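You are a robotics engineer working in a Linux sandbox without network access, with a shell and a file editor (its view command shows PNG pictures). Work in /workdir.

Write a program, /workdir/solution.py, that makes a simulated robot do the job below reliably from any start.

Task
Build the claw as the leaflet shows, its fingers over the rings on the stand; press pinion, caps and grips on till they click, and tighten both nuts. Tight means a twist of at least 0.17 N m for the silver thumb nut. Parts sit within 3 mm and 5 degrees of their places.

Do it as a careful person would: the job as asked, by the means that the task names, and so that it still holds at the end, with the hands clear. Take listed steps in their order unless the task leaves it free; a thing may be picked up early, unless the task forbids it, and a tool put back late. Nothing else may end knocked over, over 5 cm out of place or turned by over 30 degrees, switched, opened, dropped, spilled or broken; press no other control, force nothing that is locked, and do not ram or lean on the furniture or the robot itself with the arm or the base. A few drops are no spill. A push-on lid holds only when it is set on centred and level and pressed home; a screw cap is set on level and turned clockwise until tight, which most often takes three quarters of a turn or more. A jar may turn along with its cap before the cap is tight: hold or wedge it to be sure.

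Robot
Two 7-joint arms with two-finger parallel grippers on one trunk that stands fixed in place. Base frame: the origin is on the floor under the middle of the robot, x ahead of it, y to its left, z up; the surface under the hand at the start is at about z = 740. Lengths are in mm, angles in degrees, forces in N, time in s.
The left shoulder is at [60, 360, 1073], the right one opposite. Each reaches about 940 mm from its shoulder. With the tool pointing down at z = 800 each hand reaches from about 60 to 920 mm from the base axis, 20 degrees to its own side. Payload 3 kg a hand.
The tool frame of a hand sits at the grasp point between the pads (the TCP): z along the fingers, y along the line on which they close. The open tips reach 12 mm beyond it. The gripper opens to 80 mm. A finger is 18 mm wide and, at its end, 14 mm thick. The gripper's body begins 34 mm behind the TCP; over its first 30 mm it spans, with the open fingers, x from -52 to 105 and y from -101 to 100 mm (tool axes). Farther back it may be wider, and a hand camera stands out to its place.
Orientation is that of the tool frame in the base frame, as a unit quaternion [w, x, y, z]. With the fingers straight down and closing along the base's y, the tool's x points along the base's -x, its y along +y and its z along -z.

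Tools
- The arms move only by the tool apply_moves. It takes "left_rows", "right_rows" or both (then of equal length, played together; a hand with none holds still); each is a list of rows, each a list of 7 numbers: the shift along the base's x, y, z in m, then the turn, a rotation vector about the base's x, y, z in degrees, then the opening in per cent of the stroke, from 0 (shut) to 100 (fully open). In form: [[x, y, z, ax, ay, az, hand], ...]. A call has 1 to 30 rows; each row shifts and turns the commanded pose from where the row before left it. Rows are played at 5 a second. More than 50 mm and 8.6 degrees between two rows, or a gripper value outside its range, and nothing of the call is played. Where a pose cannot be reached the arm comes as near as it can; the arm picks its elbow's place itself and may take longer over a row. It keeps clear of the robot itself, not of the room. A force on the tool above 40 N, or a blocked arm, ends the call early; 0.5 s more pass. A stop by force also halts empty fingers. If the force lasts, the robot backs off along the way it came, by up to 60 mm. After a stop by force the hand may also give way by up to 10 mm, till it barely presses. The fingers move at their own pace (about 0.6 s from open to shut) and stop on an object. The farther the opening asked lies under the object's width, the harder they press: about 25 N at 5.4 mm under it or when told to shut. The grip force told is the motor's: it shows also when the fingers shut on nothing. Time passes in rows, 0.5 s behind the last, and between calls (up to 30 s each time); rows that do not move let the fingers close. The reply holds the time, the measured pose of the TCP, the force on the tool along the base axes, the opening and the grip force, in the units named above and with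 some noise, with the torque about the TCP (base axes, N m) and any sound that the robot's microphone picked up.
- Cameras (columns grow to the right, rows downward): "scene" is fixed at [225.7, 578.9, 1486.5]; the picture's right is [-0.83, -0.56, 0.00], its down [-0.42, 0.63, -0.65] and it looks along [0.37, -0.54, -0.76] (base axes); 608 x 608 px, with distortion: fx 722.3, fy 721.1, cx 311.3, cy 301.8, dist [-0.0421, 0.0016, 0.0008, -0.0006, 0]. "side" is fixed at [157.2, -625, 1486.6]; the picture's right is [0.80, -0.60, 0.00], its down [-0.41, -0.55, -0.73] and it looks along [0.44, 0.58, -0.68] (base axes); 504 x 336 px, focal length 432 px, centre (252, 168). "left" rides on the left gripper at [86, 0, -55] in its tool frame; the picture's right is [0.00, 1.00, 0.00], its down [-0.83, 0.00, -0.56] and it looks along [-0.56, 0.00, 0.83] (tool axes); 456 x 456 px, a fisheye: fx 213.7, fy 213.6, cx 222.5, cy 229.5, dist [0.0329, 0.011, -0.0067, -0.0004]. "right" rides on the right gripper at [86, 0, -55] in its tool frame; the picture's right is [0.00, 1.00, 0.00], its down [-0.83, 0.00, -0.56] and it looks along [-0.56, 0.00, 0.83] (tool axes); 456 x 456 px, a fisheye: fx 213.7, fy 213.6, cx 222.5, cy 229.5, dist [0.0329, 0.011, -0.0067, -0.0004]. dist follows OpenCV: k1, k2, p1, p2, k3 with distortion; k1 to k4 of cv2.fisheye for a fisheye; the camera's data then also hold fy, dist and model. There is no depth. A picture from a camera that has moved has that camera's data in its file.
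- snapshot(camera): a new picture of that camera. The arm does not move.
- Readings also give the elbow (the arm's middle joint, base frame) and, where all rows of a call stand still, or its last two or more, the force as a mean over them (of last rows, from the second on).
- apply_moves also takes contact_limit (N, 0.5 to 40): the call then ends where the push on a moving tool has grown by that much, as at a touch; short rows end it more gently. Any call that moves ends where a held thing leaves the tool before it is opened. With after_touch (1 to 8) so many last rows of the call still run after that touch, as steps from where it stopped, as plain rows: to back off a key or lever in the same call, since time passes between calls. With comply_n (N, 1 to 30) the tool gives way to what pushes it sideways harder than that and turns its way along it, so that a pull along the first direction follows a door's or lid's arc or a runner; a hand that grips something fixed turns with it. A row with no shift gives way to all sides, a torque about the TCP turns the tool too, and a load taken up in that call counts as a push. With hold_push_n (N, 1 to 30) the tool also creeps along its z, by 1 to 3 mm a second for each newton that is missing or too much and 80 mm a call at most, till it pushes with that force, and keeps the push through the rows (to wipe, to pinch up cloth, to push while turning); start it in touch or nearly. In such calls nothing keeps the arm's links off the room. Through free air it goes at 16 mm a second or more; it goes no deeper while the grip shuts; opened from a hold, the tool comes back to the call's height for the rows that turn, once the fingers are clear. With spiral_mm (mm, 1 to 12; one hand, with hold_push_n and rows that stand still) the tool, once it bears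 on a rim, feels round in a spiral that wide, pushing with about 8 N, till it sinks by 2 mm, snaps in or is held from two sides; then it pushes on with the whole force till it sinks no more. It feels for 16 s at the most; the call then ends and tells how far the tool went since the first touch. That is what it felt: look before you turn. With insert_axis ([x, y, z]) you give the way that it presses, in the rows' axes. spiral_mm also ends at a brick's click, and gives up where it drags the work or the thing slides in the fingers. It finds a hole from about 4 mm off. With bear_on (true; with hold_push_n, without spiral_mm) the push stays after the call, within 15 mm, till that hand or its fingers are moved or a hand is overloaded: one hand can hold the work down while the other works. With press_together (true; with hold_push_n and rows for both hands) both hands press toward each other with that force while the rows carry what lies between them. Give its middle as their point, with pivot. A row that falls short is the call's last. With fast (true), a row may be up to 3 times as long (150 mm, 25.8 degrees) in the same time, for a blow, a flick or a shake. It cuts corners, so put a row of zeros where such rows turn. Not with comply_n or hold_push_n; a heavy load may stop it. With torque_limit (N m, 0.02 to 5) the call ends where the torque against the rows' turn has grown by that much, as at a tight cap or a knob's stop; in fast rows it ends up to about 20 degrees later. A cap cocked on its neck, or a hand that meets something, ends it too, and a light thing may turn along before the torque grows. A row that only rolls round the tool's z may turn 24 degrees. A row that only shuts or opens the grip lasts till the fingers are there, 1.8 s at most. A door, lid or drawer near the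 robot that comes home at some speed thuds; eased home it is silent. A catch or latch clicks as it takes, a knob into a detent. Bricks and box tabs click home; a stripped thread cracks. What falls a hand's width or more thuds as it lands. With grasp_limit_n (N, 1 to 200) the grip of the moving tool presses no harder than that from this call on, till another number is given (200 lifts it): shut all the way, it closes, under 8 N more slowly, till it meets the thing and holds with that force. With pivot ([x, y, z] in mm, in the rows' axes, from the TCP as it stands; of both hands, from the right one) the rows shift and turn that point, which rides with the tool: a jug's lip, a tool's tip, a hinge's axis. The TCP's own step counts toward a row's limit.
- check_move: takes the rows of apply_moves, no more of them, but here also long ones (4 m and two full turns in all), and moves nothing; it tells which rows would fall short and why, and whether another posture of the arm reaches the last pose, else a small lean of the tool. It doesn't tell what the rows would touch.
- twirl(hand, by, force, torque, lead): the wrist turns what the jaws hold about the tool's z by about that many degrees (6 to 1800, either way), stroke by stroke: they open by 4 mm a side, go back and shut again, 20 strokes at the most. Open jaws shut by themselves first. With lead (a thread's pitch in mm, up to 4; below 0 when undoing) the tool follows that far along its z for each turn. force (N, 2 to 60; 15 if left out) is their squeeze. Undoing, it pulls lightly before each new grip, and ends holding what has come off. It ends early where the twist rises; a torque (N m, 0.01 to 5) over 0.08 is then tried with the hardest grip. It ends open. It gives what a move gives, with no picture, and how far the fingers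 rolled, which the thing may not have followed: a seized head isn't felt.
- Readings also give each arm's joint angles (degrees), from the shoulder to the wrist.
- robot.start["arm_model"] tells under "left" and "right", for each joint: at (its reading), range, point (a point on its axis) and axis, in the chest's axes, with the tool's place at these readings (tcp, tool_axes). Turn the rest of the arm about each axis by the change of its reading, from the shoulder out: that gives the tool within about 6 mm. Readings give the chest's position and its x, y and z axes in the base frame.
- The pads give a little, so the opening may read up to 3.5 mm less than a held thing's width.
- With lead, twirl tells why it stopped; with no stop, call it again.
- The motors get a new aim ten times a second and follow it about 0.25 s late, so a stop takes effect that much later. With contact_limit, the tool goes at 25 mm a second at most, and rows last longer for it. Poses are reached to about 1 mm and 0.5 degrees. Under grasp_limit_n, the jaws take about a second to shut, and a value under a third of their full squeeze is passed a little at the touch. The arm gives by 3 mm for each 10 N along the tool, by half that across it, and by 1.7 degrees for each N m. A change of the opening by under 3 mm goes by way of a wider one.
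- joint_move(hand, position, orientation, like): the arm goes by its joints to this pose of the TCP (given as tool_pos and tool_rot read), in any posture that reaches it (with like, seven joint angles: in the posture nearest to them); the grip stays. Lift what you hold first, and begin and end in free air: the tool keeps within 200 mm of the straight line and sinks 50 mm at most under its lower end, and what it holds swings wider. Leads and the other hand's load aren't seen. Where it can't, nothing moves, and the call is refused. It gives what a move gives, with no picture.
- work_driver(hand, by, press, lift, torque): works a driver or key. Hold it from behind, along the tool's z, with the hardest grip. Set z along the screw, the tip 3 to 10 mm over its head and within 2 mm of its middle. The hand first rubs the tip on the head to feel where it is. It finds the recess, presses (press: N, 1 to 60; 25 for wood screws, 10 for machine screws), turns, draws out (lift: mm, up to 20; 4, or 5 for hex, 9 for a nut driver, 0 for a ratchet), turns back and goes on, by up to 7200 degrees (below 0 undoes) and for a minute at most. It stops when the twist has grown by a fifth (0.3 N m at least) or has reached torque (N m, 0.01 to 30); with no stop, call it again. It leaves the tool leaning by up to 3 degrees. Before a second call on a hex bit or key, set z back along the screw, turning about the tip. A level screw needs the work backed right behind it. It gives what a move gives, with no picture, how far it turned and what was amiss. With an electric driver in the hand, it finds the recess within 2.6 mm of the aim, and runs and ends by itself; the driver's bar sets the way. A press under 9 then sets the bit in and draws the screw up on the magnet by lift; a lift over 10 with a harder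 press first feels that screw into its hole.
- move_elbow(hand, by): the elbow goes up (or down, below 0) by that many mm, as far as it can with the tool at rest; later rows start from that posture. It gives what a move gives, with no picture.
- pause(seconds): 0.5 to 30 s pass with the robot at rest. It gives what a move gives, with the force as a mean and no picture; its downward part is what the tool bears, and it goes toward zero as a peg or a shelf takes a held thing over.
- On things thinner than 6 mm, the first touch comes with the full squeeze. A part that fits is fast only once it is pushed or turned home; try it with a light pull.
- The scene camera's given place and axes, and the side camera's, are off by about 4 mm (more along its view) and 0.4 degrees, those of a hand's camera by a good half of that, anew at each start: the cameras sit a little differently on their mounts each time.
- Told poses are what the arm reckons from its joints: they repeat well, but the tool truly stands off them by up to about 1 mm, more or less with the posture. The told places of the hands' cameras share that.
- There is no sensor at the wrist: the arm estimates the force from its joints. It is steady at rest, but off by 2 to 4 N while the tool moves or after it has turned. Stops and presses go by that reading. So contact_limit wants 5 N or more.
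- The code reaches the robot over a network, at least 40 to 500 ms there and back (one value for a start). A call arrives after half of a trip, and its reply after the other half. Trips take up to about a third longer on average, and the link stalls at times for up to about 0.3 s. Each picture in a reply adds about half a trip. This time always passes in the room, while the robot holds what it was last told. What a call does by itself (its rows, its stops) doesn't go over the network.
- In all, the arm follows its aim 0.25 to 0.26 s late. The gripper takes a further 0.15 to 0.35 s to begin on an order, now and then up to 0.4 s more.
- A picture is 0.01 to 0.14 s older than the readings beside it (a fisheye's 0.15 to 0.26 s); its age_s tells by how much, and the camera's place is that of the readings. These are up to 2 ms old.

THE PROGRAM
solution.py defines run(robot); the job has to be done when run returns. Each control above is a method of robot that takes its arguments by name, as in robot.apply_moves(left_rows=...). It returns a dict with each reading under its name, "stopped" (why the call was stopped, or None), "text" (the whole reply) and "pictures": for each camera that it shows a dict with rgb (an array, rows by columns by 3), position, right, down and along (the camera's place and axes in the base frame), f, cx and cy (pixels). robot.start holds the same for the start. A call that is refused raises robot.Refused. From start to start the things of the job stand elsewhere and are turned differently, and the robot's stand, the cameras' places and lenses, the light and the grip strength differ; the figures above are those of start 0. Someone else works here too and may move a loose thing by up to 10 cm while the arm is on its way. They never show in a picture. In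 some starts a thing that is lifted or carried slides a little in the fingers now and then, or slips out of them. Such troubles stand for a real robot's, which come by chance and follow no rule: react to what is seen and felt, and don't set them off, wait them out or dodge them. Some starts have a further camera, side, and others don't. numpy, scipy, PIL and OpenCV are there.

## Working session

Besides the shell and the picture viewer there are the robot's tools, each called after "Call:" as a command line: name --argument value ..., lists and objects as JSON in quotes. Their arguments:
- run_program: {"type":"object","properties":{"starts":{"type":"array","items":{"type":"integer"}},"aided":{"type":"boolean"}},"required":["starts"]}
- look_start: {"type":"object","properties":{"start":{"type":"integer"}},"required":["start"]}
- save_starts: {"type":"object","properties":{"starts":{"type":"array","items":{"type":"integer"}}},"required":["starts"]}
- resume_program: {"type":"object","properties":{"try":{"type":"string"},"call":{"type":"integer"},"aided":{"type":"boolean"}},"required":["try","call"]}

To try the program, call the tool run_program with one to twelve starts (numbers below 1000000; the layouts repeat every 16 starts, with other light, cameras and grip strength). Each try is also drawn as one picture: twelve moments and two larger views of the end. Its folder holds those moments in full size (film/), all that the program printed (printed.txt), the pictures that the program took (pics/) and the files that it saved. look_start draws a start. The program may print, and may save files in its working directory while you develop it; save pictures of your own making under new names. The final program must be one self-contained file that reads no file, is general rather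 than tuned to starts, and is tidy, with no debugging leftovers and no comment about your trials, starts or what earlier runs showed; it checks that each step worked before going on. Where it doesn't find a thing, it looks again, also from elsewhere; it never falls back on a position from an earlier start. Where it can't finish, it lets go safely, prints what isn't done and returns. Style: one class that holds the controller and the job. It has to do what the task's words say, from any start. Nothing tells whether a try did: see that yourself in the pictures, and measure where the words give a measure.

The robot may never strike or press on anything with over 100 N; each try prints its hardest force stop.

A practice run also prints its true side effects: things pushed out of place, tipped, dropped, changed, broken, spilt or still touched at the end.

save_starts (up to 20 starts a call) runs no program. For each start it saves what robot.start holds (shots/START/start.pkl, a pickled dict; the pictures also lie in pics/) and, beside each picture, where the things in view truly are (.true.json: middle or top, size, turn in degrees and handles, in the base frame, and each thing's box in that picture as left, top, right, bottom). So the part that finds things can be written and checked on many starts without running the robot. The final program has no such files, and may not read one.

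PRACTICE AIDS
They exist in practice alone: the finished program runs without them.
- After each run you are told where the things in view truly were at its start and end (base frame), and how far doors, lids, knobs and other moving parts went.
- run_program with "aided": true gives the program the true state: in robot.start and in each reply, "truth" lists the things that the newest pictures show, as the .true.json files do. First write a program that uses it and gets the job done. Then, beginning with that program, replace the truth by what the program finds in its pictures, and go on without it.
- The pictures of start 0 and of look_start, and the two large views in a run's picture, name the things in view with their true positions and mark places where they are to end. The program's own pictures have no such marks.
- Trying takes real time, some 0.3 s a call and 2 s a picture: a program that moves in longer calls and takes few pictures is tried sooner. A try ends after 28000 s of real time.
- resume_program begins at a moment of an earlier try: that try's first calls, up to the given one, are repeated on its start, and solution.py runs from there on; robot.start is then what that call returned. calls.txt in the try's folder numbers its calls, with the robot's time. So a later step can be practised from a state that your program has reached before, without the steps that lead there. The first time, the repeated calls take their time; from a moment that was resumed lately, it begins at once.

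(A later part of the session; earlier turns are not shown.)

```bash
cd /workdir && cat src/a_geometry.py src/b_kit.py
```

```text
"""Builds the claw kit on its stand in the order of the leaflet.

Every thing is a small solid model whose edges are fitted to the hand cameras' pictures.
Lengths are in mm and angles in degrees; a pose is a 4 x 4 matrix.
"""
from collections import Counter
from contextlib import suppress
from functools import lru_cache
from itertools import chain, islice, product
from types import SimpleNamespace

import cv2
import numpy as np
from scipy import ndimage
from scipy.optimize import least_squares
from scipy.spatial import ConvexHull
from scipy.spatial.transform import Rotation


# ---------------------------------------------------------------- poses

def pose(x=0.0, y=0.0, z=0.0, yaw=0.0, pitch=0.0, roll=0.0):
    matrix = twist((x, y, z, 0, 0, yaw))
    return matrix @ twist((0, 0, 0, 0, pitch, 0)) @ twist((0, 0, 0, roll, 0, 0)) if pitch or roll else matrix


def twist(vector):
    """The pose of a shift and a rotation vector."""
    matrix = np.eye(4)
    matrix[:3, :3] = cv2.Rodrigues(np.radians(np.asarray(vector[3:], float)))[0]
    matrix[:3, 3] = vector[:3]
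    return matrix


def untwist(matrix):
    return np.r_[matrix[:3, 3], Rotation.from_matrix(matrix[:3, :3]).as_rotvec(degrees=True)]


def inverse(matrix):
    return np.linalg.inv(matrix)


def apply(matrix, points):
    return np.asarray(points, float) @ matrix[:3, :3].T + matrix[:3, 3]


def distance(matrix, other):
    return np.linalg.norm((matrix - other)[:3, 3])


def heading(matrix):
    return np.degrees(np.arctan2(matrix[1, 0], matrix[0, 0]))


def lean(matrix):
    return np.degrees(np.arccos(np.clip(matrix[2, 2], -1, 1)))


def wrap(angle, period=360.0):
    return (angle + period / 2) % period - period / 2


def unit(vectors):
    return vectors / (np.linalg.norm(vectors, axis=-1, keepdims=True) + 1e-12)


def polar(radius, angle):
    angle = np.radians(angle)
    return np.stack([radius * np.cos(angle), radius * np.sin(angle)], -1)


# ---------------------------------------------------------------- solid models

def arc(x, y, radius, start=0, stop=360):
    count = int(abs(stop - start) / 7.5) + 1
    return polar(radius, np.linspace(start, stop, count, endpoint=stop - start != 360)) + (x, y)


def box(x0, x1, y0, y1, radius=0.0):
    if not radius:
        return np.array([(x1, y1), (x0, y1), (x0, y0), (x1, y0)], float)
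    corners = box(x0 + radius, x1 - radius, y0 + radius, y1 - radius)
    return np.vstack([arc(x, y, radius, 90 * i, 90 * i + 90) for i, (x, y) in enumerate(corners)])


def teeth(radius, angles):
    """The outline of gear teeth of module 2 on this pitch radius."""
    flank = [(-2.3, -1.6), (0, -1.4), (1.9, -0.5), (1.9, 0.5), (0, 1.4), (-2.3, 1.6)]
    return np.array([polar(radius + out, angle + np.degrees(side / (radius + out)))
                     for angle in angles for out, side in flank])


def along(line, step, closed=True):
    """Evenly spread points of a polyline, and its direction at each."""
    line = np.vstack([line, line[:1]]) if closed else np.asarray(line, float)
    sides = np.diff(line, axis=0)
    ends = np.r_[0, np.cumsum(np.linalg.norm(sides, axis=1))]
    count = max(int(ends[-1] / step), 12)
    at = (np.arange(count) + 0.5) * ends[-1] / count
    side = np.searchsorted(ends, at) - 1
    return line[side] + unit(sides)[side] * (at - ends[side])[:, None], unit(sides)[side]


def level(points, z):
    return np.c_[points, np.full(len(points), float(z))]


def prism(outline, low, high, top=1.0, foot=1.0, side=1.0):
    """An upright prism; top, foot and side say how far its edges are trusted in a picture."""
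    return SimpleNamespace(outline=outline, low=low, high=high, top=top, foot=foot, side=side)


def mark(line, z, facing=1, ink=0, closed=True):
    """A line on a level face: the rim of a hole or a label, or a light (1) or dark (-1) stroke."""
    return SimpleNamespace(line=line, z=z, facing=facing, ink=ink, closed=closed)


def solid(prisms, marks=(), step=1.0, cell=0.25):
    """Samples the edges of a model and rasters its footprints."""
    rows = []
    for body in prisms:
        body.points, direction = along(body.outline, step)
        body.normals = direction[:, ::-1] * (1, -1)
        for z, facing, weight in ((body.high, 1, body.top), (body.low, -1, body.foot)):
            if weight:
                rest = np.tile([facing, body.high - body.low, weight, 0], (len(direction), 1))
                rows.append(np.c_[level(body.points, z), level(direction, 0), level(body.normals, 0), rest])
        body.cell, body.corner = cell, body.outline.min(0) - 10
        cells = (body.outline - body.corner) / cell
        inside = np.zeros(tuple((cells.max(0) + 10 / cell).astype(int)), np.uint8)
        cv2.fillPoly(inside, [np.round(cells[:, ::-1] * 16).astype(np.int32)], 1, shift=4)
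        body.depth = (ndimage.distance_transform_edt(inside) - ndimage.distance_transform_edt(1 - inside)) * cell
    for item in marks:
        points, direction = along(item.line, step, item.closed)
        rest = np.tile([0, 0, 0, item.facing, 0, 3 if item.ink else 1, item.ink], (len(points), 1))
        rows.append(np.c_[level(points, item.z), level(direction, 0), rest])
    rows = np.vstack(rows)
    centre = np.average([np.r_[np.argwhere(body.depth > 0).mean(0) * cell + body.corner, (body.low + body.high) / 2]
                         for body in prisms], 0, [(body.depth > 0).sum() * (body.high - body.low) for body in prisms])
    return SimpleNamespace(prisms=prisms, cell=cell, step=step, points=rows[:, :3], tangents=rows[:, 3:6],
                           normals=rows[:, 6:9], facing=rows[:, 9], wall=rows[:, 10], weight=rows[:, 11],
                           ink=rows[:, 12], centre=centre)


def surface(shape, count):
    """About so many points spread over the faces of a shape, and the normal at each."""
    rows = []
    for body in shape.prisms:
        flat = np.argwhere(body.depth[::4, ::4] > 0) * 4 * shape.cell + body.corner
        rows += [np.c_[level(flat, z), level(0 * flat, up)] for z, up in ((body.high, 1), (body.low, -1))]
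        rim, direction = along(body.outline, 4 * shape.cell)
        rows += [np.c_[level(rim, z), level(direction[:, ::-1] * (1, -1), 0)]
                 for z in np.arange(body.low + 0.5, body.high, 4 * shape.cell)]
    rows = np.vstack(rows)
    chosen, apart = [], np.full(len(rows), np.inf)
    for _ in range(count):
        chosen.append(rows[apart.argmax()])
        apart = np.minimum(apart, np.linalg.norm((rows - chosen[-1]) * (1, 1, 1, 3, 3, 3), axis=1))
    return np.hsplit(np.array(chosen), 2)


def rests(shape, rolls, two_faced):
    """The poses in which a shape lies still on level ground, its centre over the origin; upright first."""
    faces = ConvexHull(shape.points - shape.centre).equations
    feet = -faces[:, :3] * faces[:, 3:]
    stable = faces[((feet @ faces[:, :3].T + faces[:, 3]).max(1) < 0.02) & ~(two_faced & (faces[:, 2] > 0.9))]
    found = [pose(*-shape.centre[:2])]
    for x, y, z, depth in stable[np.argsort(-stable[:, 3])]:
        tip, way = np.degrees(np.arccos(np.clip(-z, -1, 1))), 0 if rolls else np.degrees(np.arctan2(y, x))
        rest = pose(z=-depth, yaw=way, pitch=tip) @ pose(yaw=-way) @ pose(*-shape.centre)
        sole = shape.points[(shape.points - shape.centre) @ (x, y, z) + depth > -0.03]
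        if -depth < 22 and np.ptp(sole, axis=0).max() > 3 and all(lean(rest @ inverse(other)) > 12 for other in found):
            found.append(rest)
    return found


def depth_in(body, points):
    """How far points lie within a prism's footprint; below 0 outside it."""
    cells = np.clip((points[..., :2] - body.corner) / body.cell + 0.5, 0, np.array(body.depth.shape) - 1).astype(int)
    return body.depth[cells[..., 0], cells[..., 1]]


def gap(points, things):
    """The least distance, up to 9 mm, from some points to things given as (shape, place); below 0 inside one."""
    least = 9.0
    for shape, place in things:
        local = (points - place[:3, 3]) @ place[:3, :3]
        for body in shape.prisms:
            apart = np.maximum(local[:, 2] - body.high, body.low - local[:, 2])
            near = apart < least
            if near.any():
                least = np.maximum(apart[near], -depth_in(body, local[near])).min(initial=least)
            if least < -3:
                return least
    return least


def covered(shape, points, eye, margin):
    """Which points the shape, grown by the margin, hides from the eye (all in the shape's frame)."""
    rays = eye - points
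    rise = np.where(np.abs(rays[:, 2]) < 1e-6, 1e-6, rays[:, 2])
    hidden = np.zeros(len(points), bool)
    for body in shape.prisms:
        ends = np.clip((np.array([[body.low - margin], [body.high + margin]]) - points[:, 2]) / rise, 0, 1)
        some = np.flatnonzero((ends[0] != ends[1]) & ~hidden)
        share = np.linspace(ends[0, some], ends[1, some], 14)
        hidden[some] = (depth_in(body, points[some] + share[..., None] * rays[some]) > -margin).any(0)
    return hidden


def edges_seen(shape, eye):
    """Points, directions, weights and inks of the edges that show from the eye (in the shape's frame)."""
    rays = eye - shape.points
    face = rays[:, 2] * shape.facing > 0
    slant = (unit(rays) * shape.normals).sum(1)
    wall = shape.wall * slant / np.linalg.norm(rays, axis=1)
    weight = shape.weight * (face | (slant > 0)) * np.where(face & (slant > 0), 0.5, 1)
    weight = weight * np.where((wall > 0.004) & (wall < 0.014), 0.3, 1)
    rows = [np.c_[shape.points, shape.tangents, weight, shape.ink][weight > 0]]
    for body in shape.prisms:
        if body.side:
            front = ((eye[:2] - body.points) * body.normals).sum(1) > 0
            heights = np.arange(body.low + 1, body.high - 0.9, shape.step)
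            for index in np.flatnonzero(front != np.roll(front, 1)):
                x, y = (body.points[index] + body.points[index - 1]) / 2
                rows.append(np.array([[x, y, z, 0, 0, 1, body.side, 0] for z in heights]))
    rows = np.vstack(rows)
    rows = rows[~covered(shape, rows[:, :3], eye, -2 * shape.cell)]
    return rows[:, :3], rows[:, 3:6], rows[:, 6], rows[:, 7]


# ---------------------------------------------------------------- the kit

STUDS = -34, 56


def holes(places, top, radius=2.75):
    return [mark(arc(x, y, radius), z, facing) for x, y in places for z, facing in ((top, 1), (0, -1))]


def capped(radius, height):
    return solid([prism(arc(0, 0, radius), 0, height - 1.3, top=0.6),
                  prism(arc(0, 0, radius - 1.3), height - 1.3, height, top=0.6, foot=0, side=0)],
                 [mark(arc(0, 0, 2.8), 0, -1)], step=0.7)


def finger(side):
    knee, tip = np.array([64.0, -12.1]), np.array([99.0, -26.9])
    corner = polar(7.04, 73.2)
    outline = np.vstack([arc(0, 0, 7, 79.3, 259.3), knee - corner, arc(*tip, 7, -112.9, 67.1), knee + corner])
    return solid([prism((outline * (1, side))[::side], 0, 8),
                  prism(arc(tip[0], tip[1] * side, 3), 8, 22.5, top=0.3, foot=0.3)],
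                 holes([(0, 0), (38, -7.2 * side)], 8))


def stand():
    deck = np.vstack([arc(80, 48, 10, 0, 90), [(-4, 58)], arc(-40, 40, 6, 108, 180), arc(-42, -3, 4, 180, 270),
                      [(-6.5, -7)], arc(-0.5, -52, 6, 180, 270), arc(80, -48, 10, 270, 360)])
    pivots = [(x, y * side, side) for x, y in ((0, 18.2), (38, 11)) for side in (1, -1)]
    prisms = [prism(deck, -4, -0.3, side=0), prism(box(-76, 166, -76, 76), -48, -35.3, side=0),
              prism(box(127, 153, -46, 46), -35, 7.7, side=0), prism(deck, -35, -4, 0, 0, 0),
              prism(box(-57.6, -11.6, -45.4, -19.4), -32, -16.5, 0, 0, 0)]
    prisms += [prism(arc(x, y, 2.5), 0, 9.4, 0, 0, 0) for x, y, _ in pivots]
    prisms += [prism(arc(x, 0, 2.5), 0, 22, 0, 0, 0) for x in STUDS]
    marks = [mark(polar(np.array([9, 56]), 35 * side) + (x, y), 0, ink=1, closed=False) for x, y, side in pivots]
    marks += [mark(arc(139.75, y, 9.95), 8.05, ink=-1) for y in (19.96, -19.96)]
    return solid(prisms, marks, step=3, cell=0.5)


def tray(*ribs):
    rims = [box(-123, 123, y - 2, y + 2) for y in (-107, 107)] + [box(x - 2, x + 2, -109, 109) for x in (-121, 121)]
    return solid([prism(box(-123, 123, -109, 109, 8), 0, 4, top=0, side=0)] + [prism(rim, 0, 7.9, 0, 0, 0) for rim in rims]
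                 + [prism(box(x - 2.5, x + 2.5, -80, -25), 4, 12, 0, 0, 0) for x in ribs],
                 [mark(box(-123, 123, -109, 109, 8), 7.5)], step=6, cell=0.5)


PIN = prism(arc(50, 0, 2.5), 8, 23.5, top=0.2, foot=0.2, side=0.5)
SHAPES = {
    'servo': solid([prism(box(-20, 20, -10, 10), 0, 30), prism(box(-27, 27, -9, 9), 20.5, 22.5, foot=0.3, side=0),
                    prism(arc(10, 0, 2.9), 30, 36, 0.5, 0.5, 0.5), prism(box(-38, -27, -4, 4), 19, 23, 0, 0, 0)],
                   [mark(box(-17.2, -3.8, -8.7, 8.7), 30.3)]),
    'arm': solid([prism(np.vstack([[(14.07, 6.5)], teeth(18, range(45, 326, 20)), [(14.07, -6.5)],
                                   arc(50, 0, 6.5, -90, 90)]), 0, 8, foot=0.5, side=0), PIN], holes([(0, 0)], 8)),
    'pinion': solid([prism(teeth(10, range(0, 360, 36)), 0, 8, side=0.3), prism(arc(0, 0, 6.8), 8, 15.7, foot=0)],
                    [mark(arc(0, 0, 3), 0, -1)], step=0.7),
    'link': solid([prism(np.vstack([arc(0, 0, 6.5, 90, 270), arc(50, 0, 6.5, -90, 90)]), 0, 8), PIN],
                  holes([(0, 0)], 8)),
    'spacer': solid([prism(arc(0, 0, 6), 0, 10)], holes([(0, 0)], 10), step=0.7),
    'cover': solid([prism(box(-56, 56, -23, 23), 0, 5, side=0)], holes([(-45, 0), (45, 0)], 5), step=1.5),
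    'nut': solid([prism(arc(0, 0, 11.7), 5, 13), prism(arc(0, 0, 5), 0, 5, 0, 0.3, 0)], holes([(0, 0)], 13, 2.6)),
    'left finger': finger(1),
    'right finger': finger(-1),
    'cap': capped(6.5, 11.9),
    'grip': capped(8.5, 18.9),
    'stand': stand(),
    'dark tray': tray(),
    'blue tray': tray(14.6, 70.6),
    'sheet': solid([prism(box(0, 200, -210, 210), -1, 0, foot=0, side=0)], step=4, cell=1),
    'easel': solid([prism(np.array([(-4, 0), (240, 0), (131, 265)], float), -209.5, 209.5)], step=20, cell=1),
}

# Redness, blueness and lightness beside the table's wood, and how far each may stray; a second pair is for glare.
WHITE = (-0.1, 0.15, 0.35), (0.06, 0.07, 0.25)
ORANGE = (0.41, -0.3, -0.08), (0.1, 0.14, 0.4)
COLOURS = {
    'servo': ((-0.31, 0.58, -0.3), (0.11, 0.09, 0.4), (-0.18, 0.4, -0.12), (0.045, 0.07, 0.4)),
    'link': ((-0.7, 0.16, -0.15), (0.16, 0.09, 0.4)),
    'pinion': ((0.62, 0.2, -0.3), (0.2, 0.12, 0.4)), 'spacer': ((0.06, -0.2, -0.25), (0.09, 0.2, 0.45)),
    'cover': ((0.08, -0.62, -0.03), (0.1, 0.2, 0.4)), 'grip': ((-0.12, 0.27, -0.68), (0.07, 0.08, 0.18)),
    'arm': WHITE, 'nut': WHITE, 'cap': WHITE, 'left finger': ORANGE, 'right finger': ORANGE,
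    'stand': ((-0.14, 0.23, -0.08), (0.06, 0.07, 0.22)), 'dark tray': ((-0.12, 0.24, -0.5), (0.06, 0.08, 0.2)),
    'blue tray': ((-0.32, 0.39, -0.14), (0.08, 0.09, 0.35)), 'wood': ((0.01, -0.02, 0), (0.06, 0.1, 0.3)),
}
# The turn after which a part looks the same again.
PERIODS = dict.fromkeys(SHAPES, 360) | {'cover': 180, 'pinion': 36, 'spacer': 0, 'nut': 0, 'cap': 0, 'grip': 0}


def hold(x, y, width, low, high, yaw=0.0, cost=0.0):
    """A spot for the jaws on a part, between two heights; yaw None is round, and cost None not good for fitting."""
    return SimpleNamespace(x=x, y=y, width=width, low=low, high=high, yaw=yaw, cost=cost)


def finger_holds(side):
    return ([hold(x, -0.189 * x * side, 14, 1.3, 8, -10.7 * side, cost)
             for x, cost in ((50, 0), (58, 1), (42, 2), (30, None), (18, None), (6, None))]
            + [hold(x, (15 - 0.423 * x) * side, 14, 1.3, 8, -22.9 * side, None) for x in (76, 90)]
            + [hold(99, -26.9 * side, 6, 10, 23, None, None)])


PIN_HOLD = hold(50, 0, 5, 10, 24, None, None)
HOLDS = {
    'servo': [hold(15.5, 0, 20, 21, 30)] + [hold(x, 0, 20, 16, 30, 0, None) for x in (0, -8, 8, -15, 15)]
    + [hold(10, 0, 6, 31.3, 36, None, None), hold(0, 0, 41, 1.3, 12, 90, None)],
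    'arm': [hold(x, 0, 13, 1.3, 8, 0, cost) for x, cost in ((31, 0), (37, 2), (44, 5))]
    + [hold(0, 0, 40, 1.3, 8, yaw, None) for yaw in (-5, 15, -25)] + [PIN_HOLD],
    'link': [hold(x, 0, 13, 1.3, 8, 0, abs(x - 36) / 5) for x in (36, 30, 42, 24, 16, 8)]
    + [hold(25, 0, 63, 1.3, 8, 90, None), PIN_HOLD],
    'cover': [hold(x, 0, 46, -0.8, 5, 0, abs(x) / 4 if abs(x) < 20 else None) for x in range(-36, 37, 12)],
    'left finger': finger_holds(1), 'right finger': finger_holds(-1),
    'pinion': [hold(0, 0, 14, 9.2, 16, None), hold(0, 0, 24, 1.3, 8, None, None)],
    'spacer': [hold(0, 0, 12, 4.7, 10, None), hold(0, 0, 12, 1.3, 10, None, None)],
    'nut': [hold(0, 0, 24, 4.5, 13, None)], 'cap': [hold(0, 0, 13, 2.5, 11.5, None)],
    'grip': [hold(0, 0, 17, 4.7, 19, None)],
}
# Parts that may lie on either face, and parts whose outline is much the same however they lie.
TWO_FACED, PLAIN = ('spacer', 'cover'), ('servo', 'spacer', 'cap', 'grip')
RESTS = {kind: rests(SHAPES[kind], PERIODS[kind] < 180, kind in TWO_FACED) for kind in HOLDS}
# How far above its place a part meets what it goes on.
ENTRIES = {'servo': 15, 'arm': 9.5, 'pinion': 8, 'link': 9.5, 'spacer': 22, 'cover': 12, 'nut': 7,
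           'left finger': 16, 'right finger': 16, 'cap': 8, 'grip': 15}
BARS, FINGERS = ('arm', 'link'), ('left finger', 'right finger')
RIDERS = FINGERS + ('cap', 'grip')
# How far a part that is in place may shift, rise and turn, and the parts whose play moves the place of another.
PLAY = {'servo': (0.2, 0, 0.6), 'arm': (0.15, 0, 4), 'pinion': (0.3, 0, 4), 'link': (0.15, 0, 4),
        'spacer': (0.5, 0, 0), 'cover': (0.5, 0, 0.5), 'nut': (0.2, 2, 0), 'left finger': (1, 0, 1.5),
        'right finger': (1, 0, 1.5), 'cap': (0.5, 0, 0), 'grip': (1, 0, 0)}
SUPPORTS = {'arm': ('arm',), 'pinion': ('servo', 'arm'), 'cap': FINGERS, 'grip': FINGERS}
PRESSED = 'pinion', 'cap', 'grip'
# How far above its place a part is let go: the jaws have no room beside a spacer there, and a nut meets its thread.
RELEASES = dict.fromkeys(HOLDS, 0) | {'spacer': 5, 'nut': 5}
# Where a part that does not go on is tried next: ahead of the aim, beside it, and turned by so many of its steps.
FEELS = [(0, 0, 0), (0.9, 0, 1), (-0.9, 0, -1), (0, 0.9, -0.5), (0, -0.9, 0.5), (1.8, 0, 0), (-1.8, 0, 0)]
TURNS = {'pinion': 6, 'arm': 1.5}

# The leaflet's steps: each part and its place on the stand.
LEAFLET = [('servo', pose(-34.6, -32.4, -31)), ('arm', pose(0, 18.2, 0, 35)), ('arm', pose(0, -18.2, 0, -35)),
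           ('pinion', pose(-24.6, -32.4, 0, 12)), ('link', pose(38, 11, 0, 35)), ('link', pose(38, -11, 0, -35)),
           ('spacer', pose(56, 0, 0)), ('spacer', pose(-34, 0, 0)), ('cover', pose(11, 0, 10)),
           ('nut', pose(-34, 0, 15)), ('nut', pose(56, 0, 15)),
           ('left finger', pose(40.96, 46.88, 8)), ('right finger', pose(40.96, -46.88, 8)),
           ('cap', pose(78.96, 39.68, 16)), ('cap', pose(78.96, -39.68, 16)),
           ('cap', pose(40.96, 46.88, 16)), ('cap', pose(40.96, -46.88, 16)),
           ('grip', pose(139.96, 19.98, 16)), ('grip', pose(139.96, -19.98, 16))]


def side_of(seat):
    return np.sign(seat[1, 3])


def leeway(part, reach):
    """Places that a part on the stand may have: as the claw swings by up to this angle, and higher till it is fast."""
    angles, places = swing(part) + np.arange(-reach, reach + 0.1, 5 / 7), [part.seat]
    if part.kind in RIDERS:
        line = 35 * side_of(part.seat)
        places = [pose(*polar(50, line + angle) - polar(50, line)) @ part.seat for angle in angles]
    elif part.kind in BARS + ('pinion',):
        places = [part.seat @ pose(yaw=angle) for angle in angles]
    return [pose(z=z) @ place for place in places for z in range(1 if part.fast else ENTRIES[part.kind] - 1)]


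def swing(part):
    """The angle by which a part has turned off its seat; of one that rides on an arm and a link, theirs."""
    if part.kind not in RIDERS:
        return heading(inverse(part.seat) @ part.place)
    line = 35 * side_of(part.seat)
    x, y = polar(50, line) + (part.place - part.seat)[:2, 3]
    return np.degrees(np.arctan2(y, x)) - line


def astray(part, due):
    """How far a riding part is off its seat, or the pin of an arm or link off the swing that is due."""
    return distance(part.place, part.seat) if part.kind in RIDERS else 50 * np.radians(abs(swing(part) - due))
```

```bash
cd /workdir && cat src/c_vision.py
```

```text
# ---------------------------------------------------------------- pictures

def project(lens, points):
    """Pixels of points given in the axes of a hand's fisheye camera."""
    aside = np.hypot(points[..., 0], points[..., 1]) + 1e-9
    angle = np.arctan2(aside, points[..., 2])
    scale = angle * np.polyval(np.r_[lens['dist'][::-1], 1], np.minimum(angle * angle, 2.5)) / aside
    return points[..., :2] * scale[..., None] * (lens['f'], lens['fy']) + (lens['cx'], lens['cy'])


def pixels(view, points):
    return project(view.lens, apply(inverse(view.camera), points))


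def sample(image, places, mode=cv2.INTER_LINEAR):
    return cv2.remap(image, places.astype(np.float32), None, mode, borderMode=cv2.BORDER_REPLICATE)


def in_sight(view, points):
    """Which points lie in the picture and are not behind the hand itself."""
    places = pixels(view, points)
    size = np.array(view.rgb.shape[1::-1])
    good = ((places > 5) & (places < size - 6)).all(-1)
    good &= np.linalg.norm(places - (view.lens['cx'], view.lens['cy']), axis=-1) < 1.1 * view.lens['f']
    eye = apply(inverse(view.tool), view.camera[:3, 3])
    rays = apply(inverse(view.tool), points) - eye + 1e-9
    half = view.width / 2
    blocks = [((-30, -105, -120), (21, 105, -31))]
    for side in (1, -1):
        blocks += [((-9.6, side * (half - 0.3), -5), (9.6, side * (half + 15), 11.8)),
                   ((-11.5, side * (half + 7), -14), (11.5, side * (half + 23), -3.5)),
                   ((-11.5, side * (half + 12), -35), (11.5, side * (half + 28), -13))]
    for corners in blocks:
        first, second = ((np.array(corner) - eye) / rays for corner in corners)
        enter, leave = np.minimum(first, second).max(-1), np.maximum(first, second).min(-1)
        good &= (enter > leave) | (enter > 1) | (leave < 0)
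    return good


def outline(view, shape, place, others=()):
    """The edges of a shape at this place that the view shows; others are (shape, place) that may hide them."""
    eye = view.camera[:3, 3]
    points, tangents, weight, ink = edges_seen(shape, apply(inverse(place), eye))
    world = apply(place, points)
    good = in_sight(view, world)
    for other, there in others:
        good &= ~covered(other, apply(inverse(there), world), apply(inverse(there), eye), 1.0)
    at = pixels(view, world[good])
    ahead = unit(pixels(view, apply(place, points[good] + 0.1 * tangents[good])) - at)
    return SimpleNamespace(view=view, points=points[good], at=at, across=ahead[:, ::-1] * (1, -1),
                           weight=weight[good], ink=ink[good])


def grain(image, floor):
    """Edge direction at each pixel as a doubled angle, of length near 1 wherever the edge is distinct."""
    image = cv2.GaussianBlur(np.log(image + 20), (0, 0), 0.7)
    gx, gy = (cv2.Scharr(image, cv2.CV_32F, *order, scale=1 / 32) for order in ((1, 0), (0, 1)))
    xx, yy, xy = (gx * gx).mean(2), (gy * gy).mean(2), (gx * gy).mean(2)
    power = xx + yy + 1e-12
    return np.dstack([xx - yy, 2 * xy]) / (power + floor * np.sqrt(power))[..., None]


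def doubled(normals):
    return np.stack([normals[:, 0] ** 2 - normals[:, 1] ** 2, 2 * normals[:, 0] * normals[:, 1]], -1)


def agreement(views, shape, place, shifts=np.zeros((1, 3)), others=()):
    """How well the pictures' edges follow the shape's, from 0 to 1, for each of these shifts of its place."""
    total, weight = np.zeros(len(shifts)), 5.0
    for view in views:
        seen = outline(view, shape, place, others)
        if len(seen.at):
            world = apply(place, seen.points)
            slopes = np.stack([pixels(view, world + axis) - seen.at for axis in np.eye(3)])
            field = sample(view.grain, seen.at + np.tensordot(shifts, slopes, 1))
            total += np.tensordot(field, doubled(seen.across) * seen.weight[:, None], 2)
            weight += seen.weight.sum()
    return total / weight


def search(views, shape, places, shifts, others=()):
    """The best shift of each of these places as (agreement, place), the best first."""
    found = []
    for place in places:
        scores = agreement(views, shape, place, shifts, others)
        found.append((scores.max(), pose(*shifts[scores.argmax()]) @ place))
    return sorted(found, key=lambda item: -item[0])


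def lattice(reach, step, first=(1, 0, 0), second=(0, 1, 0)):
    ticks = np.arange(-int(reach / step), int(reach / step) + 1) * step
    return (ticks[:, None, None] * np.array(first) + ticks[:, None] * np.array(second)).reshape(-1, 3)


def snap_to_edges(seen, reach):
    """Moves each outline point across its edge to the nearest clear step or stroke in the picture."""
    steps = np.arange(-reach - 4, reach + 4.01, 0.25)
    profile = sample(seen.view.rgb, seen.at[:, None] + seen.across[:, None] * steps[:, None], cv2.INTER_CUBIC)
    slope = 4 * np.sqrt((ndimage.gaussian_filter1d(profile, 2, axis=1, order=1) ** 2).mean(2))
    bend = -20 * ndimage.gaussian_filter1d(profile.mean(2), 4.5, axis=1, order=2, mode='nearest', truncate=6)
    answer = np.where(seen.ink[:, None] == 0, slope, bend * seen.ink[:, None])[:, 15:-15]
    steps, middle = steps[16:-16], answer[:, 1:-1]
    peaks = (middle > answer[:, :-2]) & (middle >= answer[:, 2:]) & (middle > 0)
    best = (peaks * middle * np.exp(-0.8 * (steps / reach) ** 2)).argmax(1)
    rows = np.arange(len(best))
    before, peak, after = (answer[rows, best + i] for i in range(3))
    offset = steps[best] + np.clip(0.125 * (before - after) / (before - 2 * peak + after - 1e-9), -0.25, 0.25)
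    seen.at = seen.at + seen.across * offset[:, None]
    parallel = (sample(seen.view.grain, seen.at[None])[0] * doubled(seen.across)).sum(1)
    parallel = np.where(seen.ink == 0, np.clip(parallel * 1.5, 0, 1), 1)
    seen.trust = peaks[rows, best] * parallel * peak ** 2 / (peak ** 2 + 16)


def refine(views, shape, place, slack, others=(), prior=None, frame=None):
    """Fits a shape to the pictures' edges, straying from the prior by about the slack (in the frame's six axes).

    Returns the place and the share of the outline that lies on an edge.
    """
    prior = place if prior is None else prior
    state = untwist(inverse(prior) @ place)
    local = np.eye(4) if frame is None else inverse(frame) @ prior
    strays = np.array([untwist(local @ twist(axis) @ inverse(local)) for axis in np.eye(6)]) / np.maximum(slack, 1e-3)
    stiffness, share = strays @ strays.T, 0.0
    for reach in (3, 2, 1.5, 1.25):
        found = [outline(view, shape, prior @ twist(state), others) for view in views]
        found = [seen for seen in found if len(seen.at)]
        if not found:
            break
        for seen in found:
            snap_to_edges(seen, reach)

        def misses(trial):
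            return np.concatenate([((pixels(seen.view, apply(prior @ twist(trial), seen.points)) - seen.at)
                                    * seen.across).sum(1) for seen in found])

        weight = np.concatenate([seen.weight for seen in found])
        trust = weight * np.concatenate([seen.trust for seen in found])
        miss = misses(state)
        slopes = np.stack([(misses(state + 0.01 * axis) - miss) / 0.01 for axis in np.eye(6)], 1)
        for _ in range(5):
            pull = slopes.T * trust / (1 + (miss / (0.3 * reach)) ** 2) / 0.5 ** 2
            step = -np.linalg.solve(pull @ slopes + stiffness, pull @ miss + stiffness @ state)
            state, miss = state + step, miss + slopes @ step
        share = (trust * np.exp(-(miss / 0.8) ** 2)).sum() / (weight.sum() + 3)
    return prior @ twist(state), share


def fit_held(view, kind, held):
    """The place in the tool of a part that was gripped so, and the share of its outline that lies on an edge."""
    shape, place, jaw_plane = SHAPES[kind], view.tool @ held, view.tool[:3, ::2].T
    if kind == 'pinion':
        place = search([view], shape, [place @ pose(yaw=yaw) for yaw in range(-8, 9)], lattice(0, 1))[0][1]
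    if PERIODS[kind] < 180:
        seen, share = refine([view], shape, place, (0.2, 0.2, 0.5, 0.3, 0.3, kind == 'pinion'))
        return inverse(view.tool) @ seen, share
    seen, share = refine([view], shape, place, (0.2 if kind == 'servo' else 0.6, 0.3, 0.3, 0.3, 0.3, 1), frame=view.tool)
    tipped = [view.tool @ pose(z=8, pitch=pitch) @ pose(z=-8) @ held for pitch in range(-8, 9)]
    start = search([view], shape, tipped, lattice(3.5, 0.5, *jaw_plane))[0][1]
    slid, better = refine([view], shape, start, (2, 0.3, 2, 0.3, 3, 1), prior=place, frame=view.tool)
    if better > share + 0.04:
        seen, share = slid, better
    return inverse(view.tool) @ seen, share


def pad_edges(width):
    """Points on the edges of the dark jaw pads (tool axes), and a step off the pad from each."""
    points, outward = [], []
    for side in (1, -1):
        for start, end, off in (((9, 9, -2.5), (9, 9, 8.5), (0, 1, 0)), ((6, 8, -4.5), (-7, 8, -4.5), (0, 1, 0)),
                                ((9, 1, 10.6), (9, 7.5, 10.6), (0, 0, 1)),
                                ((-8.3, 1.5, -4.5), (-8.3, 6.5, -4.5), (-1, 0, 0))):
            points.append((np.linspace(start, end, 12) + (0.3, width / 2, -1.5)) * (1, side, 1))
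            outward.append(np.tile(np.multiply(off, (1, side, 1)), (12, 1)))
    return np.array(points), np.array(outward)


def fit_mount(views, mount):
    """Shifts the camera's mount, and turns it about the tool's z, till the pads lie as in the pictures."""
    image = cv2.GaussianBlur(np.mean([view.rgb.mean(2) for view in views], 0), (0, 0), 0.6)
    points, outward = pad_edges(np.mean([view.width for view in views]))

    def moved(state):
        return pose(yaw=state[3]) @ mount @ pose(*state[:3])

    def places(state, where=points):
        return project(views[0].lens, apply(inverse(moved(state)), where))

    state = np.zeros(4)
    across = unit(np.gradient(places(state), axis=1))[..., ::-1] * (1, -1)
    across *= np.sign((across * (places(state, points + outward) - places(state))).sum(-1, keepdims=True))
    across = across.reshape(-1, 2)
    shifts = np.mgrid[-7:7.1:0.5, -7:7.1:0.5, -12:12.1:1].reshape(3, -1).T
    at = project(views[0].lens, apply(inverse(mount), points.reshape(-1, 3)) - shifts[:, None])
    contrast = np.log((sample(image, at + 1.2 * across) + 10) / (sample(image, at - 1.2 * across) + 10))
    state[:3] = shifts[np.minimum(contrast, 0.6).sum(1).argmax()]
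    steps = np.arange(-1.5, 1.51, 0.125)
    for _ in range(4):
        at = places(state).reshape(-1, 2)
        line = at[:, None] + across[:, None] * steps[:, None]
        rise = np.subtract(*(sample(image, line + half * across[:, None], cv2.INTER_CUBIC) for half in (0.5, -0.5)))
        top = np.maximum(rise - 0.75 * rise.max(1, keepdims=True), 0)
        offset = top @ steps / (top.sum(1) + 1e-6)
        weight = np.clip(rise.max(1) / 10, 0, 1) / np.sqrt(1 + (offset / 0.5) ** 2)
        slopes = np.stack([((places(state + 0.01 * axis).reshape(-1, 2) - at) * across).sum(1) / 0.01
                           for axis in np.eye(4)], 1)
        state += np.linalg.lstsq(slopes * weight[:, None], offset * weight, rcond=None)[0]
    return moved(state)


def tune_mount(views, mount, stand):
    """Corrects the mount till all views put the stand in one level place; returns the mount and that place."""
    seen = []
    for view in views:
        place = search([view], SHAPES['stand'], [stand], lattice(6, 0.5))[0][1]
        seen.append(inverse(view.camera) @ refine([view], SHAPES['stand'], place, (3, 3, 3, 1, 1, 3))[0])

    def misses(state):
        apart = [untwist(inverse(stand @ pose(*state[6:])) @ view.tool @ twist(state[:6]) @ mount @ local)
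                 for view, local in zip(views, seen)]
        return np.append(np.divide(apart, (0.15, 0.15, 0.3, 0.1, 0.1, 0.1)), state[:6] / (0.3, 0.3, 0.01, 1, 1, 0.01))

    state = least_squares(misses, np.zeros(10)).x
    return twist(state[:6]) @ mount, stand @ pose(*state[6:])
```

```bash
cd /workdir && cat src/d_table.py
```

```text
# ---------------------------------------------------------------- the table from above

TABLE = 740.0
DECK = TABLE + 48
CORNER = np.array([260, -624])
SIZE = (800, 1248)


def whiten(views):
    """Gives each view the gain that turns the table's wood to a grey of 1."""
    for hand in {view.hand for view in views}:
        own = [view for view in views if view.hand == hand]
        colours = np.vstack([cv2.blur(view.rgb, (5, 5))[30:260:5, 120:340:5].reshape(-1, 3) for view in own]) + 1
        tints = np.log(colours[:, ::2] / colours[:, 1:2])
        warm = (tints[:, 0] - tints[:, 1] > 0.05) & (colours[:, 1] > 50)
        wood = np.median(colours[warm, 1]) * np.exp(np.insert(np.median(tints[warm], 0), 1, 0))
        for view in own:
            view.wood = wood


def from_above(views, heights):
    """The views blended on a surface, a pixel to the mm: its tints, and the grain of its edges."""
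    ground = level(np.mgrid[3.5:SIZE[0]:8, 3.5:SIZE[1]:8].reshape(2, -1).T + CORNER, np.min(heights))
    ground = ground.reshape(SIZE[0] // 8, -1, 3)
    above = np.broadcast_to(np.float32(heights - np.min(heights)), SIZE)
    total = np.full(SIZE + (6,), 1e-12, np.float32) * np.float32((1, 1, 1, 0, 0, 1))
    for view in views:
        steep = unit(view.camera[:3, 3] - ground)[..., 2]
        steep *= (steep > 0.55) & ndimage.binary_erosion(in_sight(view, ground))
        for rows, columns in ndimage.find_objects(np.uint8(steep > 0)):
            fine = np.s_[8 * rows.start:8 * rows.stop, 8 * columns.start:8 * columns.stop]
            low, high = (pixels(view, ground[rows, columns] + (0, 0, z)) for z in (0, 1))
            places, slopes, share = (cv2.resize(np.float32(item), None, fx=8, fy=8)
                                     for item in (low, high - low, steep[rows, columns] ** 14))
            image = sample(view.rgb, places + slopes * above[fine][..., None])
            layers = [image / np.float32(view.wood), grain(image, 0.02), np.ones_like(share)]
            total[fine] += np.dstack(layers) * share[..., None]
    total /= total[..., 5:]
    tints = tint(cv2.blur(total[..., :3], (3, 3)))
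    tints[..., 2] -= lighting(tints)
    return SimpleNamespace(tints=tints, grain=total[..., 3:5] * np.float32((-1, 1)))


def lighting(tints):
    """The lightness of the wood round each pixel."""
    coarse = tints[4::8, 4::8]
    wood = np.float32((np.abs(coarse[..., :2]) < (0.05, 0.07)).all(-1) & coarse[..., :2].any(-1))
    light, weight = (cv2.GaussianBlur(layer, (0, 0), 6) for layer in (coarse[..., 2] * wood, wood))
    return cv2.resize(light / (weight + 1e-3), None, fx=8, fy=8)


def tint(colours):
    """Redness, blueness and lightness, as logarithms."""
    red, green, blue = np.moveaxis(np.log(np.maximum(colours, 0) + 0.08), -1, 0)
    return np.stack([red - green, blue - green, (red + green + blue) / 3], -1)


def likeness(tints, kind):
    shades = np.float32(COLOURS[kind]).reshape(-1, 2, 3)
    return np.exp(-0.5 * np.min([(((tints - colour) / spread) ** 2).sum(-1) for colour, spread in shades], 0))


def nearest(views, point, count):
    """The views that show this point from closest by."""
    seeing = [view for view in views if in_sight(view, np.array([point]))[0]]
    return sorted(seeing, key=lambda view: np.linalg.norm(view.camera[:3, 3] - point))[:count]


def paint(canvas, polygon, value):
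    cv2.fillPoly(canvas, [np.round((polygon[:, 1::-1] - CORNER[::-1]) * 16).astype(np.int32)], value, shift=4)


def best_rectangle(weights, length, width, yaws):
    """The place of the rectangle that holds most of the weights and has least of them round it."""
    small = cv2.resize(weights.astype(np.float32), None, fx=0.25, fy=0.25, interpolation=cv2.INTER_AREA)
    cells = level(np.mgrid[-45:46, -45:46].reshape(2, -1).T * 4, 0)
    found = []
    for yaw in yaws:
        outside = (np.abs(apply(pose(yaw=-yaw), cells)[:, :2]) - (length / 2, width / 2)).max(1)
        sums = cv2.filter2D(small, -1, ((outside < 0) * 2.0 - (outside < 12)).reshape(91, 91))
        x, y = np.array(np.unravel_index(sums.argmax(), sums.shape)) * 4 + 1.5 + CORNER
        found.append((sums.max(), pose(x, y, TABLE, yaw)))
    return max(found, key=lambda item: item[0])[1]


def find_trays(views):
    """The two trays, as (shape, place)."""
    tints, trays = from_above(views, TABLE + 7).tints, []
    for kind in ('blue tray', 'dark tray'):
        place = best_rectangle(likeness(tints, kind), 246, 218, range(-90, 90, 3))
        close = nearest(views, place[:3, 3], 4)
        place = search(close, SHAPES[kind], [place @ pose(yaw=yaw) for yaw in (-1, 0, 1)], lattice(3, 1))[0][1]
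        trays.append((SHAPES[kind], refine(close, SHAPES[kind], place, (3, 3, 0, 0, 0, 2))[0]))
    return trays


def find_stand(views, trays):
    """The place of the stand, and the share of its outline that was seen."""
    dark = likeness(from_above(views, DECK).tints, 'stand')
    for _, place in trays:
        paint(dark, apply(place, level(box(-140, 140, -125, 125), 0)), 0)
    middle = best_rectangle(dark, 150, 116, range(-45, 46, 3))
    close = nearest(views, middle[:3, 3], 3)
    places = [middle @ pose(yaw=yaw) @ pose(-13, 0, DECK - TABLE) for yaw in np.arange(-7.5, 8, 0.75)]
    place = search(close, SHAPES['stand'], places, lattice(16, 1))[0][1]
    return refine(close, SHAPES['stand'], place, (3, 3, 0, 0, 0, 2))


def find_leaflet(views, stand):
    """The middle of the leaflet's foot, which is where the paper begins beyond the stand."""
    tints = from_above(views, TABLE).tints
    paper = np.minimum(tints[..., 2], 0.6) + 2 * np.minimum(tints[..., 1] - tints[..., 0], 0.15)
    grid = np.stack(np.meshgrid(np.arange(150, 330), np.arange(-380, 381, 4), [0], indexing='ij'), -1)[:, :, 0]
    found = []
    for yaw in np.arange(-12, 12.1, 0.5):
        frame = pose(*stand[:2, 3], TABLE, yaw)
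        strip = sample(paper, (apply(frame, grid)[..., :2] - CORNER)[..., ::-1])
        rise = ndimage.uniform_filter1d(np.clip(strip[4:] - strip[:-4], -0.3, 0.3), 105, axis=1, mode='constant')
        row, column = np.unravel_index(rise.argmax(), rise.shape)
        found.append((rise.max(), frame @ pose(*grid[row + 2, column])))
    foot, slope = max(found, key=lambda item: item[0])[1], pose(pitch=-63)
    sheet = search(views, SHAPES['sheet'], [foot @ slope], lattice(10, 1))[0][1]
    sheet = refine(views, SHAPES['sheet'], sheet, (3, 3, 0, 0, 0, 1), frame=foot)[0]
    return sheet @ inverse(slope)


def cells_of(points):
    return tuple(np.moveaxis(np.clip(points[..., :2] - CORNER + 0.5, 0, np.array(SIZE) - 1).astype(int), -1, 0))


def relief_of(things):
    """The heights of the table and of upright things on it."""
    relief = np.full(SIZE, TABLE, np.float32)
    tops = [apply(place, level(body.outline, body.high)) for shape, place in things for body in shape.prisms]
    for top in sorted(tops, key=lambda points: points[0, 2]):
        paint(relief, top, top[0, 2])
    return relief


def lyings(relief, kind, place):
    """The ways in which the part may lie here: flat on most of the ground under it, or over a step in it."""
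    centre, points = apply(place, SHAPES[kind].centre), apply(place, SHAPES[kind].points)
    lifts, low = relief[cells_of(points)] - points[:, 2], points[:, 2].min()
    found = [pose(z=np.percentile(relief[cells_of(points[points[:, 2] < low + 1.5])], 50, method='nearest') - low) @ place]
    faces = ConvexHull(np.vstack([np.c_[(points - centre)[:, :2], lifts], (0, 0, lifts.min() - 50)])).equations
    faces = faces[faces[:, 2] > 0.75]
    for spot in ((0, 0), (3, 0), (-3, 0), (0, 3), (0, -3))[:5 * len(faces)]:
        x, y, z, offset = faces[((faces[:, :2] @ spot + faces[:, 3]) / faces[:, 2]).argmax()]
        tip = unit(np.array([-y, x, 0])) * np.degrees(np.arccos(min(z, 1)))
        lying = twist(np.r_[centre - (0, 0, offset / z), tip]) @ pose(*-centre) @ place
        if all(np.abs(untwist(inverse(other) @ lying)).max() > 1.5 for other in found):
            found.append(lying)
    return found


def inside_of(kind):
    """Points just under the top of a part's main body, beside the label if it has one."""
    body = SHAPES[kind].prisms[0]
    points = np.argwhere(body.depth[::6, ::6] > (0 if kind == 'pinion' else 2)) * 6 * SHAPES[kind].cell + body.corner
    return level(points[(points[:, 0] > -2) | (kind != 'servo')], body.high - 2)


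def colour_match(views, kind, place):
    """How much of the part's silhouette has the part's colour, from 0 to 1."""
    points = apply(place, inside_of(kind))
    likes = [likeness(tint(sample(view.rgb, pixels(view, points)[None])[0] / view.wood), kind)[in_sight(view, points)]
             for view in views]
    return np.mean(np.concatenate(likes + [[0]]) > 0.08)


def sightings(layer, kind, rest, allowed, count):
    """Places where the table, seen from above, shows the part's colour and its outline in this resting pose."""
    points, tangents, _, _ = edges_seen(SHAPES[kind], apply(inverse(rest), (0, 0, 1e4)))
    points, tangents, inner = apply(rest, points), tangents @ rest[:3, :3].T, apply(rest, inside_of(kind))
    height = 2 * round(np.percentile(points[:, 2], 60) / 2)
    some = np.flatnonzero(np.abs(points[:, 2] - height) < 5)
    some = some[::len(some) // 70 + 1]
    top = layer(height)
    grains, colour = top.grain.view(np.complex64)[..., 0], np.minimum(1.5 * likeness(top.tints, kind) ** 0.5, 1)
    radius = np.linalg.norm(points[:, :2], axis=1).max()
    period = max(PERIODS[kind], 1) if abs(rest[2, 2]) > 0.99 else 360
    yaws = np.arange(0, period, min(130 / radius, 9 if period > 36 else 4))
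    gate = (cv2.blur(colour, (11, 11)) * np.abs(cv2.blur(np.abs(grains), (int(radius) + 8,) * 2)) ** 0.5 * allowed).ravel()
    middles = np.flatnonzero(gate > 0.1)
    middles = np.sort(middles[np.argsort(-gate[middles])[:min(500000 // len(yaws), 30000)]])

    def under(image, offsets):
        return image.take(middles[:, None] + np.round(offsets[:, :2]).astype(int) @ (SIZE[1], 1), mode='clip')

    scores = []
    for yaw in yaws:
        wanted = doubled(apply(pose(yaw=yaw + 90), tangents[some])) @ (1, -1j)
        edges = (under(grains, apply(pose(yaw=yaw), points[some])) @ np.complex64(wanted / np.abs(wanted).sum())).real
        filled = under(colour, apply(pose(yaw=yaw), inner[::len(inner) // 24 + 1])).mean(1)
        scores.append((edges + (0.5 if kind == 'pinion' else 0.02)) * filled ** 2)
    scores, middles, places = np.array(scores), np.stack(np.unravel_index(middles, SIZE), -1) + CORNER, []
    while len(places) < count and scores.max(initial=0) > 0.05:
        turn, best = np.unravel_index(scores.argmax(), scores.shape)
        places.append(pose(*middles[best], 0, yaws[turn]) @ rest)
        scores[np.ix_(np.abs(wrap(yaws - yaws[turn], period)) < 90,
                      np.linalg.norm(middles - middles[best], axis=1) < max(10, 0.7 * radius))] = 0
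    return places


def fit_part(views, kind, rest, places, reach, others=()):
    """Fits a part within this reach of the best of some places, which may be tipped off its resting pose."""
    shape, fits = SHAPES[kind], []
    turn = 5 if PERIODS[kind] or abs(rest[2, 2]) < 0.99 else 0
    for place in places:
        tipped = lean(place @ inverse(rest)) > 1
        turns = [place @ pose(yaw=yaw) for yaw in (range(-18, 18, 3) if kind == 'pinion' else [0])]
        start = search(views, shape, turns, lattice(reach, 0.5), others)[0][1]
        slack = (3, 3, 0.5, 2, 2, turn) if tipped else (3, 3, 0, 0, 0, turn)
        fitted, share = refine(views, shape, start, slack, others, frame=pose(*apply(start, shape.centre)))
        turned = pose(yaw=heading(fitted @ inverse(place))) @ rest
        share *= (0.9 if tipped else 1) * (1.4 if kind == 'pinion' else 1)
        fits.append(SimpleNamespace(kind=kind, place=fitted, share=share, moves=0,
                                    rest=pose(*apply(fitted, shape.centre) - apply(turned, shape.centre)) @ turned))
    part = max(fits, key=lambda fit: fit.share)
    part.score = part.share * colour_match(views, kind, part.place) ** 0.5 * (1 if lean(rest) < 0.01 else 0.8)
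    return part


def fit_overturned(view, part):
    """The best fit of a part near its place, among all its resting poses."""
    shape, fits = SHAPES[part.kind], []
    foot = pose(*middle_of(part)[:2], apply(part.place, shape.points)[:, 2].min())
    yaws = np.arange(0, 360, 180 / np.ptp(shape.points, axis=0).max())
    for rest in RESTS[part.kind]:
        best = search([view], shape, [foot @ pose(yaw=yaw) @ rest for yaw in yaws], lattice(8, 1))[:3]
        fits += [fit_part([view], part.kind, place, [place], 1) for _, place in best]
    return max(fits, key=lambda fit: fit.share)


def find_parts(views, relief, wanted, floor, upright=False):
    """All that may be a wanted part on ground of about this height; upright leaves out those that lie otherwise."""
    layer = lru_cache(2)(lambda height: from_above(views, np.clip(relief, floor, floor + 4) + height))
    allowed, found = (relief >= floor) & (relief < floor + 12.3), []
    for kind, count in wanted.items():
        for rest in RESTS[kind][:1 if upright else None]:
            for place in sightings(layer, kind, rest, allowed, count + 4):
                close = nearest(views, apply(place, SHAPES[kind].centre) + (0, 0, floor), 4)
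                close = [view for view in close if view.hand == close[0].hand]
                found.append(fit_part(close[:3], kind, place, lyings(relief, kind, place), 2.5))
    return found


def patches(view, kind, known):
    """A picture that is 1 in patches of the part's colour, -1 outside them, and 0 on the known things."""
    tints = tint(cv2.blur(view.rgb, (3, 3)) / view.wood)
    rivals = [likeness(tints, other) for other in COLOURS if COLOURS[other] != COLOURS[kind]]
    own = ndimage.binary_opening(likeness(tints, kind) > np.max(rivals, 0).clip(0.003))
    labels, _ = ndimage.label(ndimage.binary_closing(own, iterations=2))
    own = (np.bincount(labels.ravel()) < 4 * np.ptp(SHAPES[kind].points, axis=0).max() ** 2)[labels] & (labels > 0)
    image = np.float32(own)
    if kind == 'servo':
        foot_or_label = likeness(tints, 'grip') + likeness(tints, 'dark tray') + likeness(tints, 'cap') > 0.2
        own = own | foot_or_label & (ndimage.distance_transform_edt(~own) < 25)
        image = np.maximum(image, np.float32(0.4 * own))
    for shape, place in known:
        for body, share in product(shape.prisms, (0, 0.5, 1)):
            rim = apply(place, level(body.outline, body.low + share * (body.high - body.low)))
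            cv2.fillPoly(image, [np.int32(pixels(view, rim) + 0.5)], 0)
    return cv2.GaussianBlur(image - ~own, (0, 0), 1.5)


def wander(views, images, relief, shape, middles, random):
    """Poses of a shape's middle, the best first, that have wandered at random till the shape covers the patches."""
    points, normals = surface(shape, 90)

    def cover(middles, turns):
        world, facing = middles[:, None] + (points - shape.centre) @ turns.transpose(0, 2, 1), normals @ turns.transpose(0, 2, 1)
        total = -np.clip(relief[cells_of(world)] - world[..., 2] - 1, 0, 8) / 4
        for view, image in zip(views, images):
            toward = facing @ unit(view.camera[:3, 3] - middles)[..., None]
            total += np.maximum(toward[..., 0], 0) * sample(image, pixels(view, world))
        return total.mean(1)

    turns = Rotation.from_quat(random.normal(size=(len(middles), 4))).as_matrix()
    scores = cover(middles, turns)
    radii = np.sqrt(points.var(0).sum() - points.var(0))
    for step, count in np.geomspace((10, len(middles)), (0.7, 150), 300):
        shifts, spins = step * random.normal(size=(2, len(scores), 3)) * random.random((2, len(scores), 1))
        moved, turned = middles + shifts, turns @ Rotation.from_rotvec(spins / radii).as_matrix()
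        tried = cover(moved, turned)
        better = (tried > scores) & (moved[:, 2] < DECK + 40)
        middles[better], turns[better], scores[better] = moved[better], turned[better], tried[better]
        middles, turns, scores = (item[np.argsort(-scores)[:int(count)]] for item in (middles, turns, scores))
    while True:
        best = scores.argmax()
        yield np.vstack([np.c_[turns[best], middles[best]], (0, 0, 0, 1)])
        scores[(np.linalg.norm(middles - middles[best], axis=1) < 6) & ((turns * turns[best]).sum((1, 2)) > 2.8)] -= 9


def find_tumbled(views, relief, kind, point, known):
    """All that may be this part at any slant near a point: it is laid over patches of its colour, then onto edges."""
    shape, random = SHAPES[kind], np.random.default_rng(0)
    images = [patches(view, kind, known) for view in views]
    faces, normals = surface(shape, 90)
    core = faces - 1.5 * normals

    def coloured(points):
        return np.mean([(sample(image, pixels(view, points)) > -0.1) & in_sight(view, points)
                        for view, image in zip(views, images)], 0)

    def fit(middle):
        place = middle @ pose(roll=180 * (kind in TWO_FACED and lean(middle) > 90)) @ pose(*-shape.centre)
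        place = search(views, shape, [place], np.mgrid[-3:4, -3:4, -6:7].reshape(3, -1).T)[0][1]
        place = refine(views, shape, place, (2, 2, 2, 8, 8, 8), frame=middle)[0]
        part, points = fit_part(views, kind, place, [place], 1), apply(place, shape.points)
        likely = (0.8 - lean(place) / 2500) * (1 if points[:, 2].min() > TABLE - 3 else 0.5)
        part.score = part.share * likely * min(1.4 * coloured(apply(place, core)[None]).mean(), 1) ** 2
        return part

    def refit(part, change):
        return fit(part.place @ pose(*shape.centre) @ change)

    spots = random.uniform((-135, -135, 2), (135, 135, 85), (400, 400, 3)) + (*point[:2], TABLE)
    spots = spots[(coloured(spots) > 0.6) & (spots[..., 2] > relief[cells_of(spots)])]
    if not len(spots):
        return []
    found = [fit(middle) for middle in islice(wander(views, images, relief, shape, random.choice(spots, 2000), random), 10)]
    found += [refit(part, pose(roll=roll)) for part in found[:1] + best_of(found, 2) for roll in range(30, 360, 30)]
    for _ in range(20):
        found.append(refit(*best_of(found, 1), twist(random.normal(0, (1, 1, 1, 8, 8, 5)))))
    return found


def best_of(parts, count):
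    return sorted(parts, key=lambda part: -part.score)[:count]


def middle_of(part):
    return apply(part.place, SHAPES[part.kind].centre)


def hidden(part, tool, things):
    """Whether these things hide much of a part from the camera of a hand at this pose."""
    points, eye = apply(part.place, SHAPES[part.kind].points[::11]), (tool @ MOUNT)[:3, 3]
    behind = [covered(shape, apply(inverse(place), points), apply(inverse(place), eye), -1) for shape, place in things]
    return np.any(behind, 0).mean() > 0.4


def solids(parts, frame=np.eye(4)):
    return [(SHAPES[part.kind], frame @ part.place) for part in parts]
```

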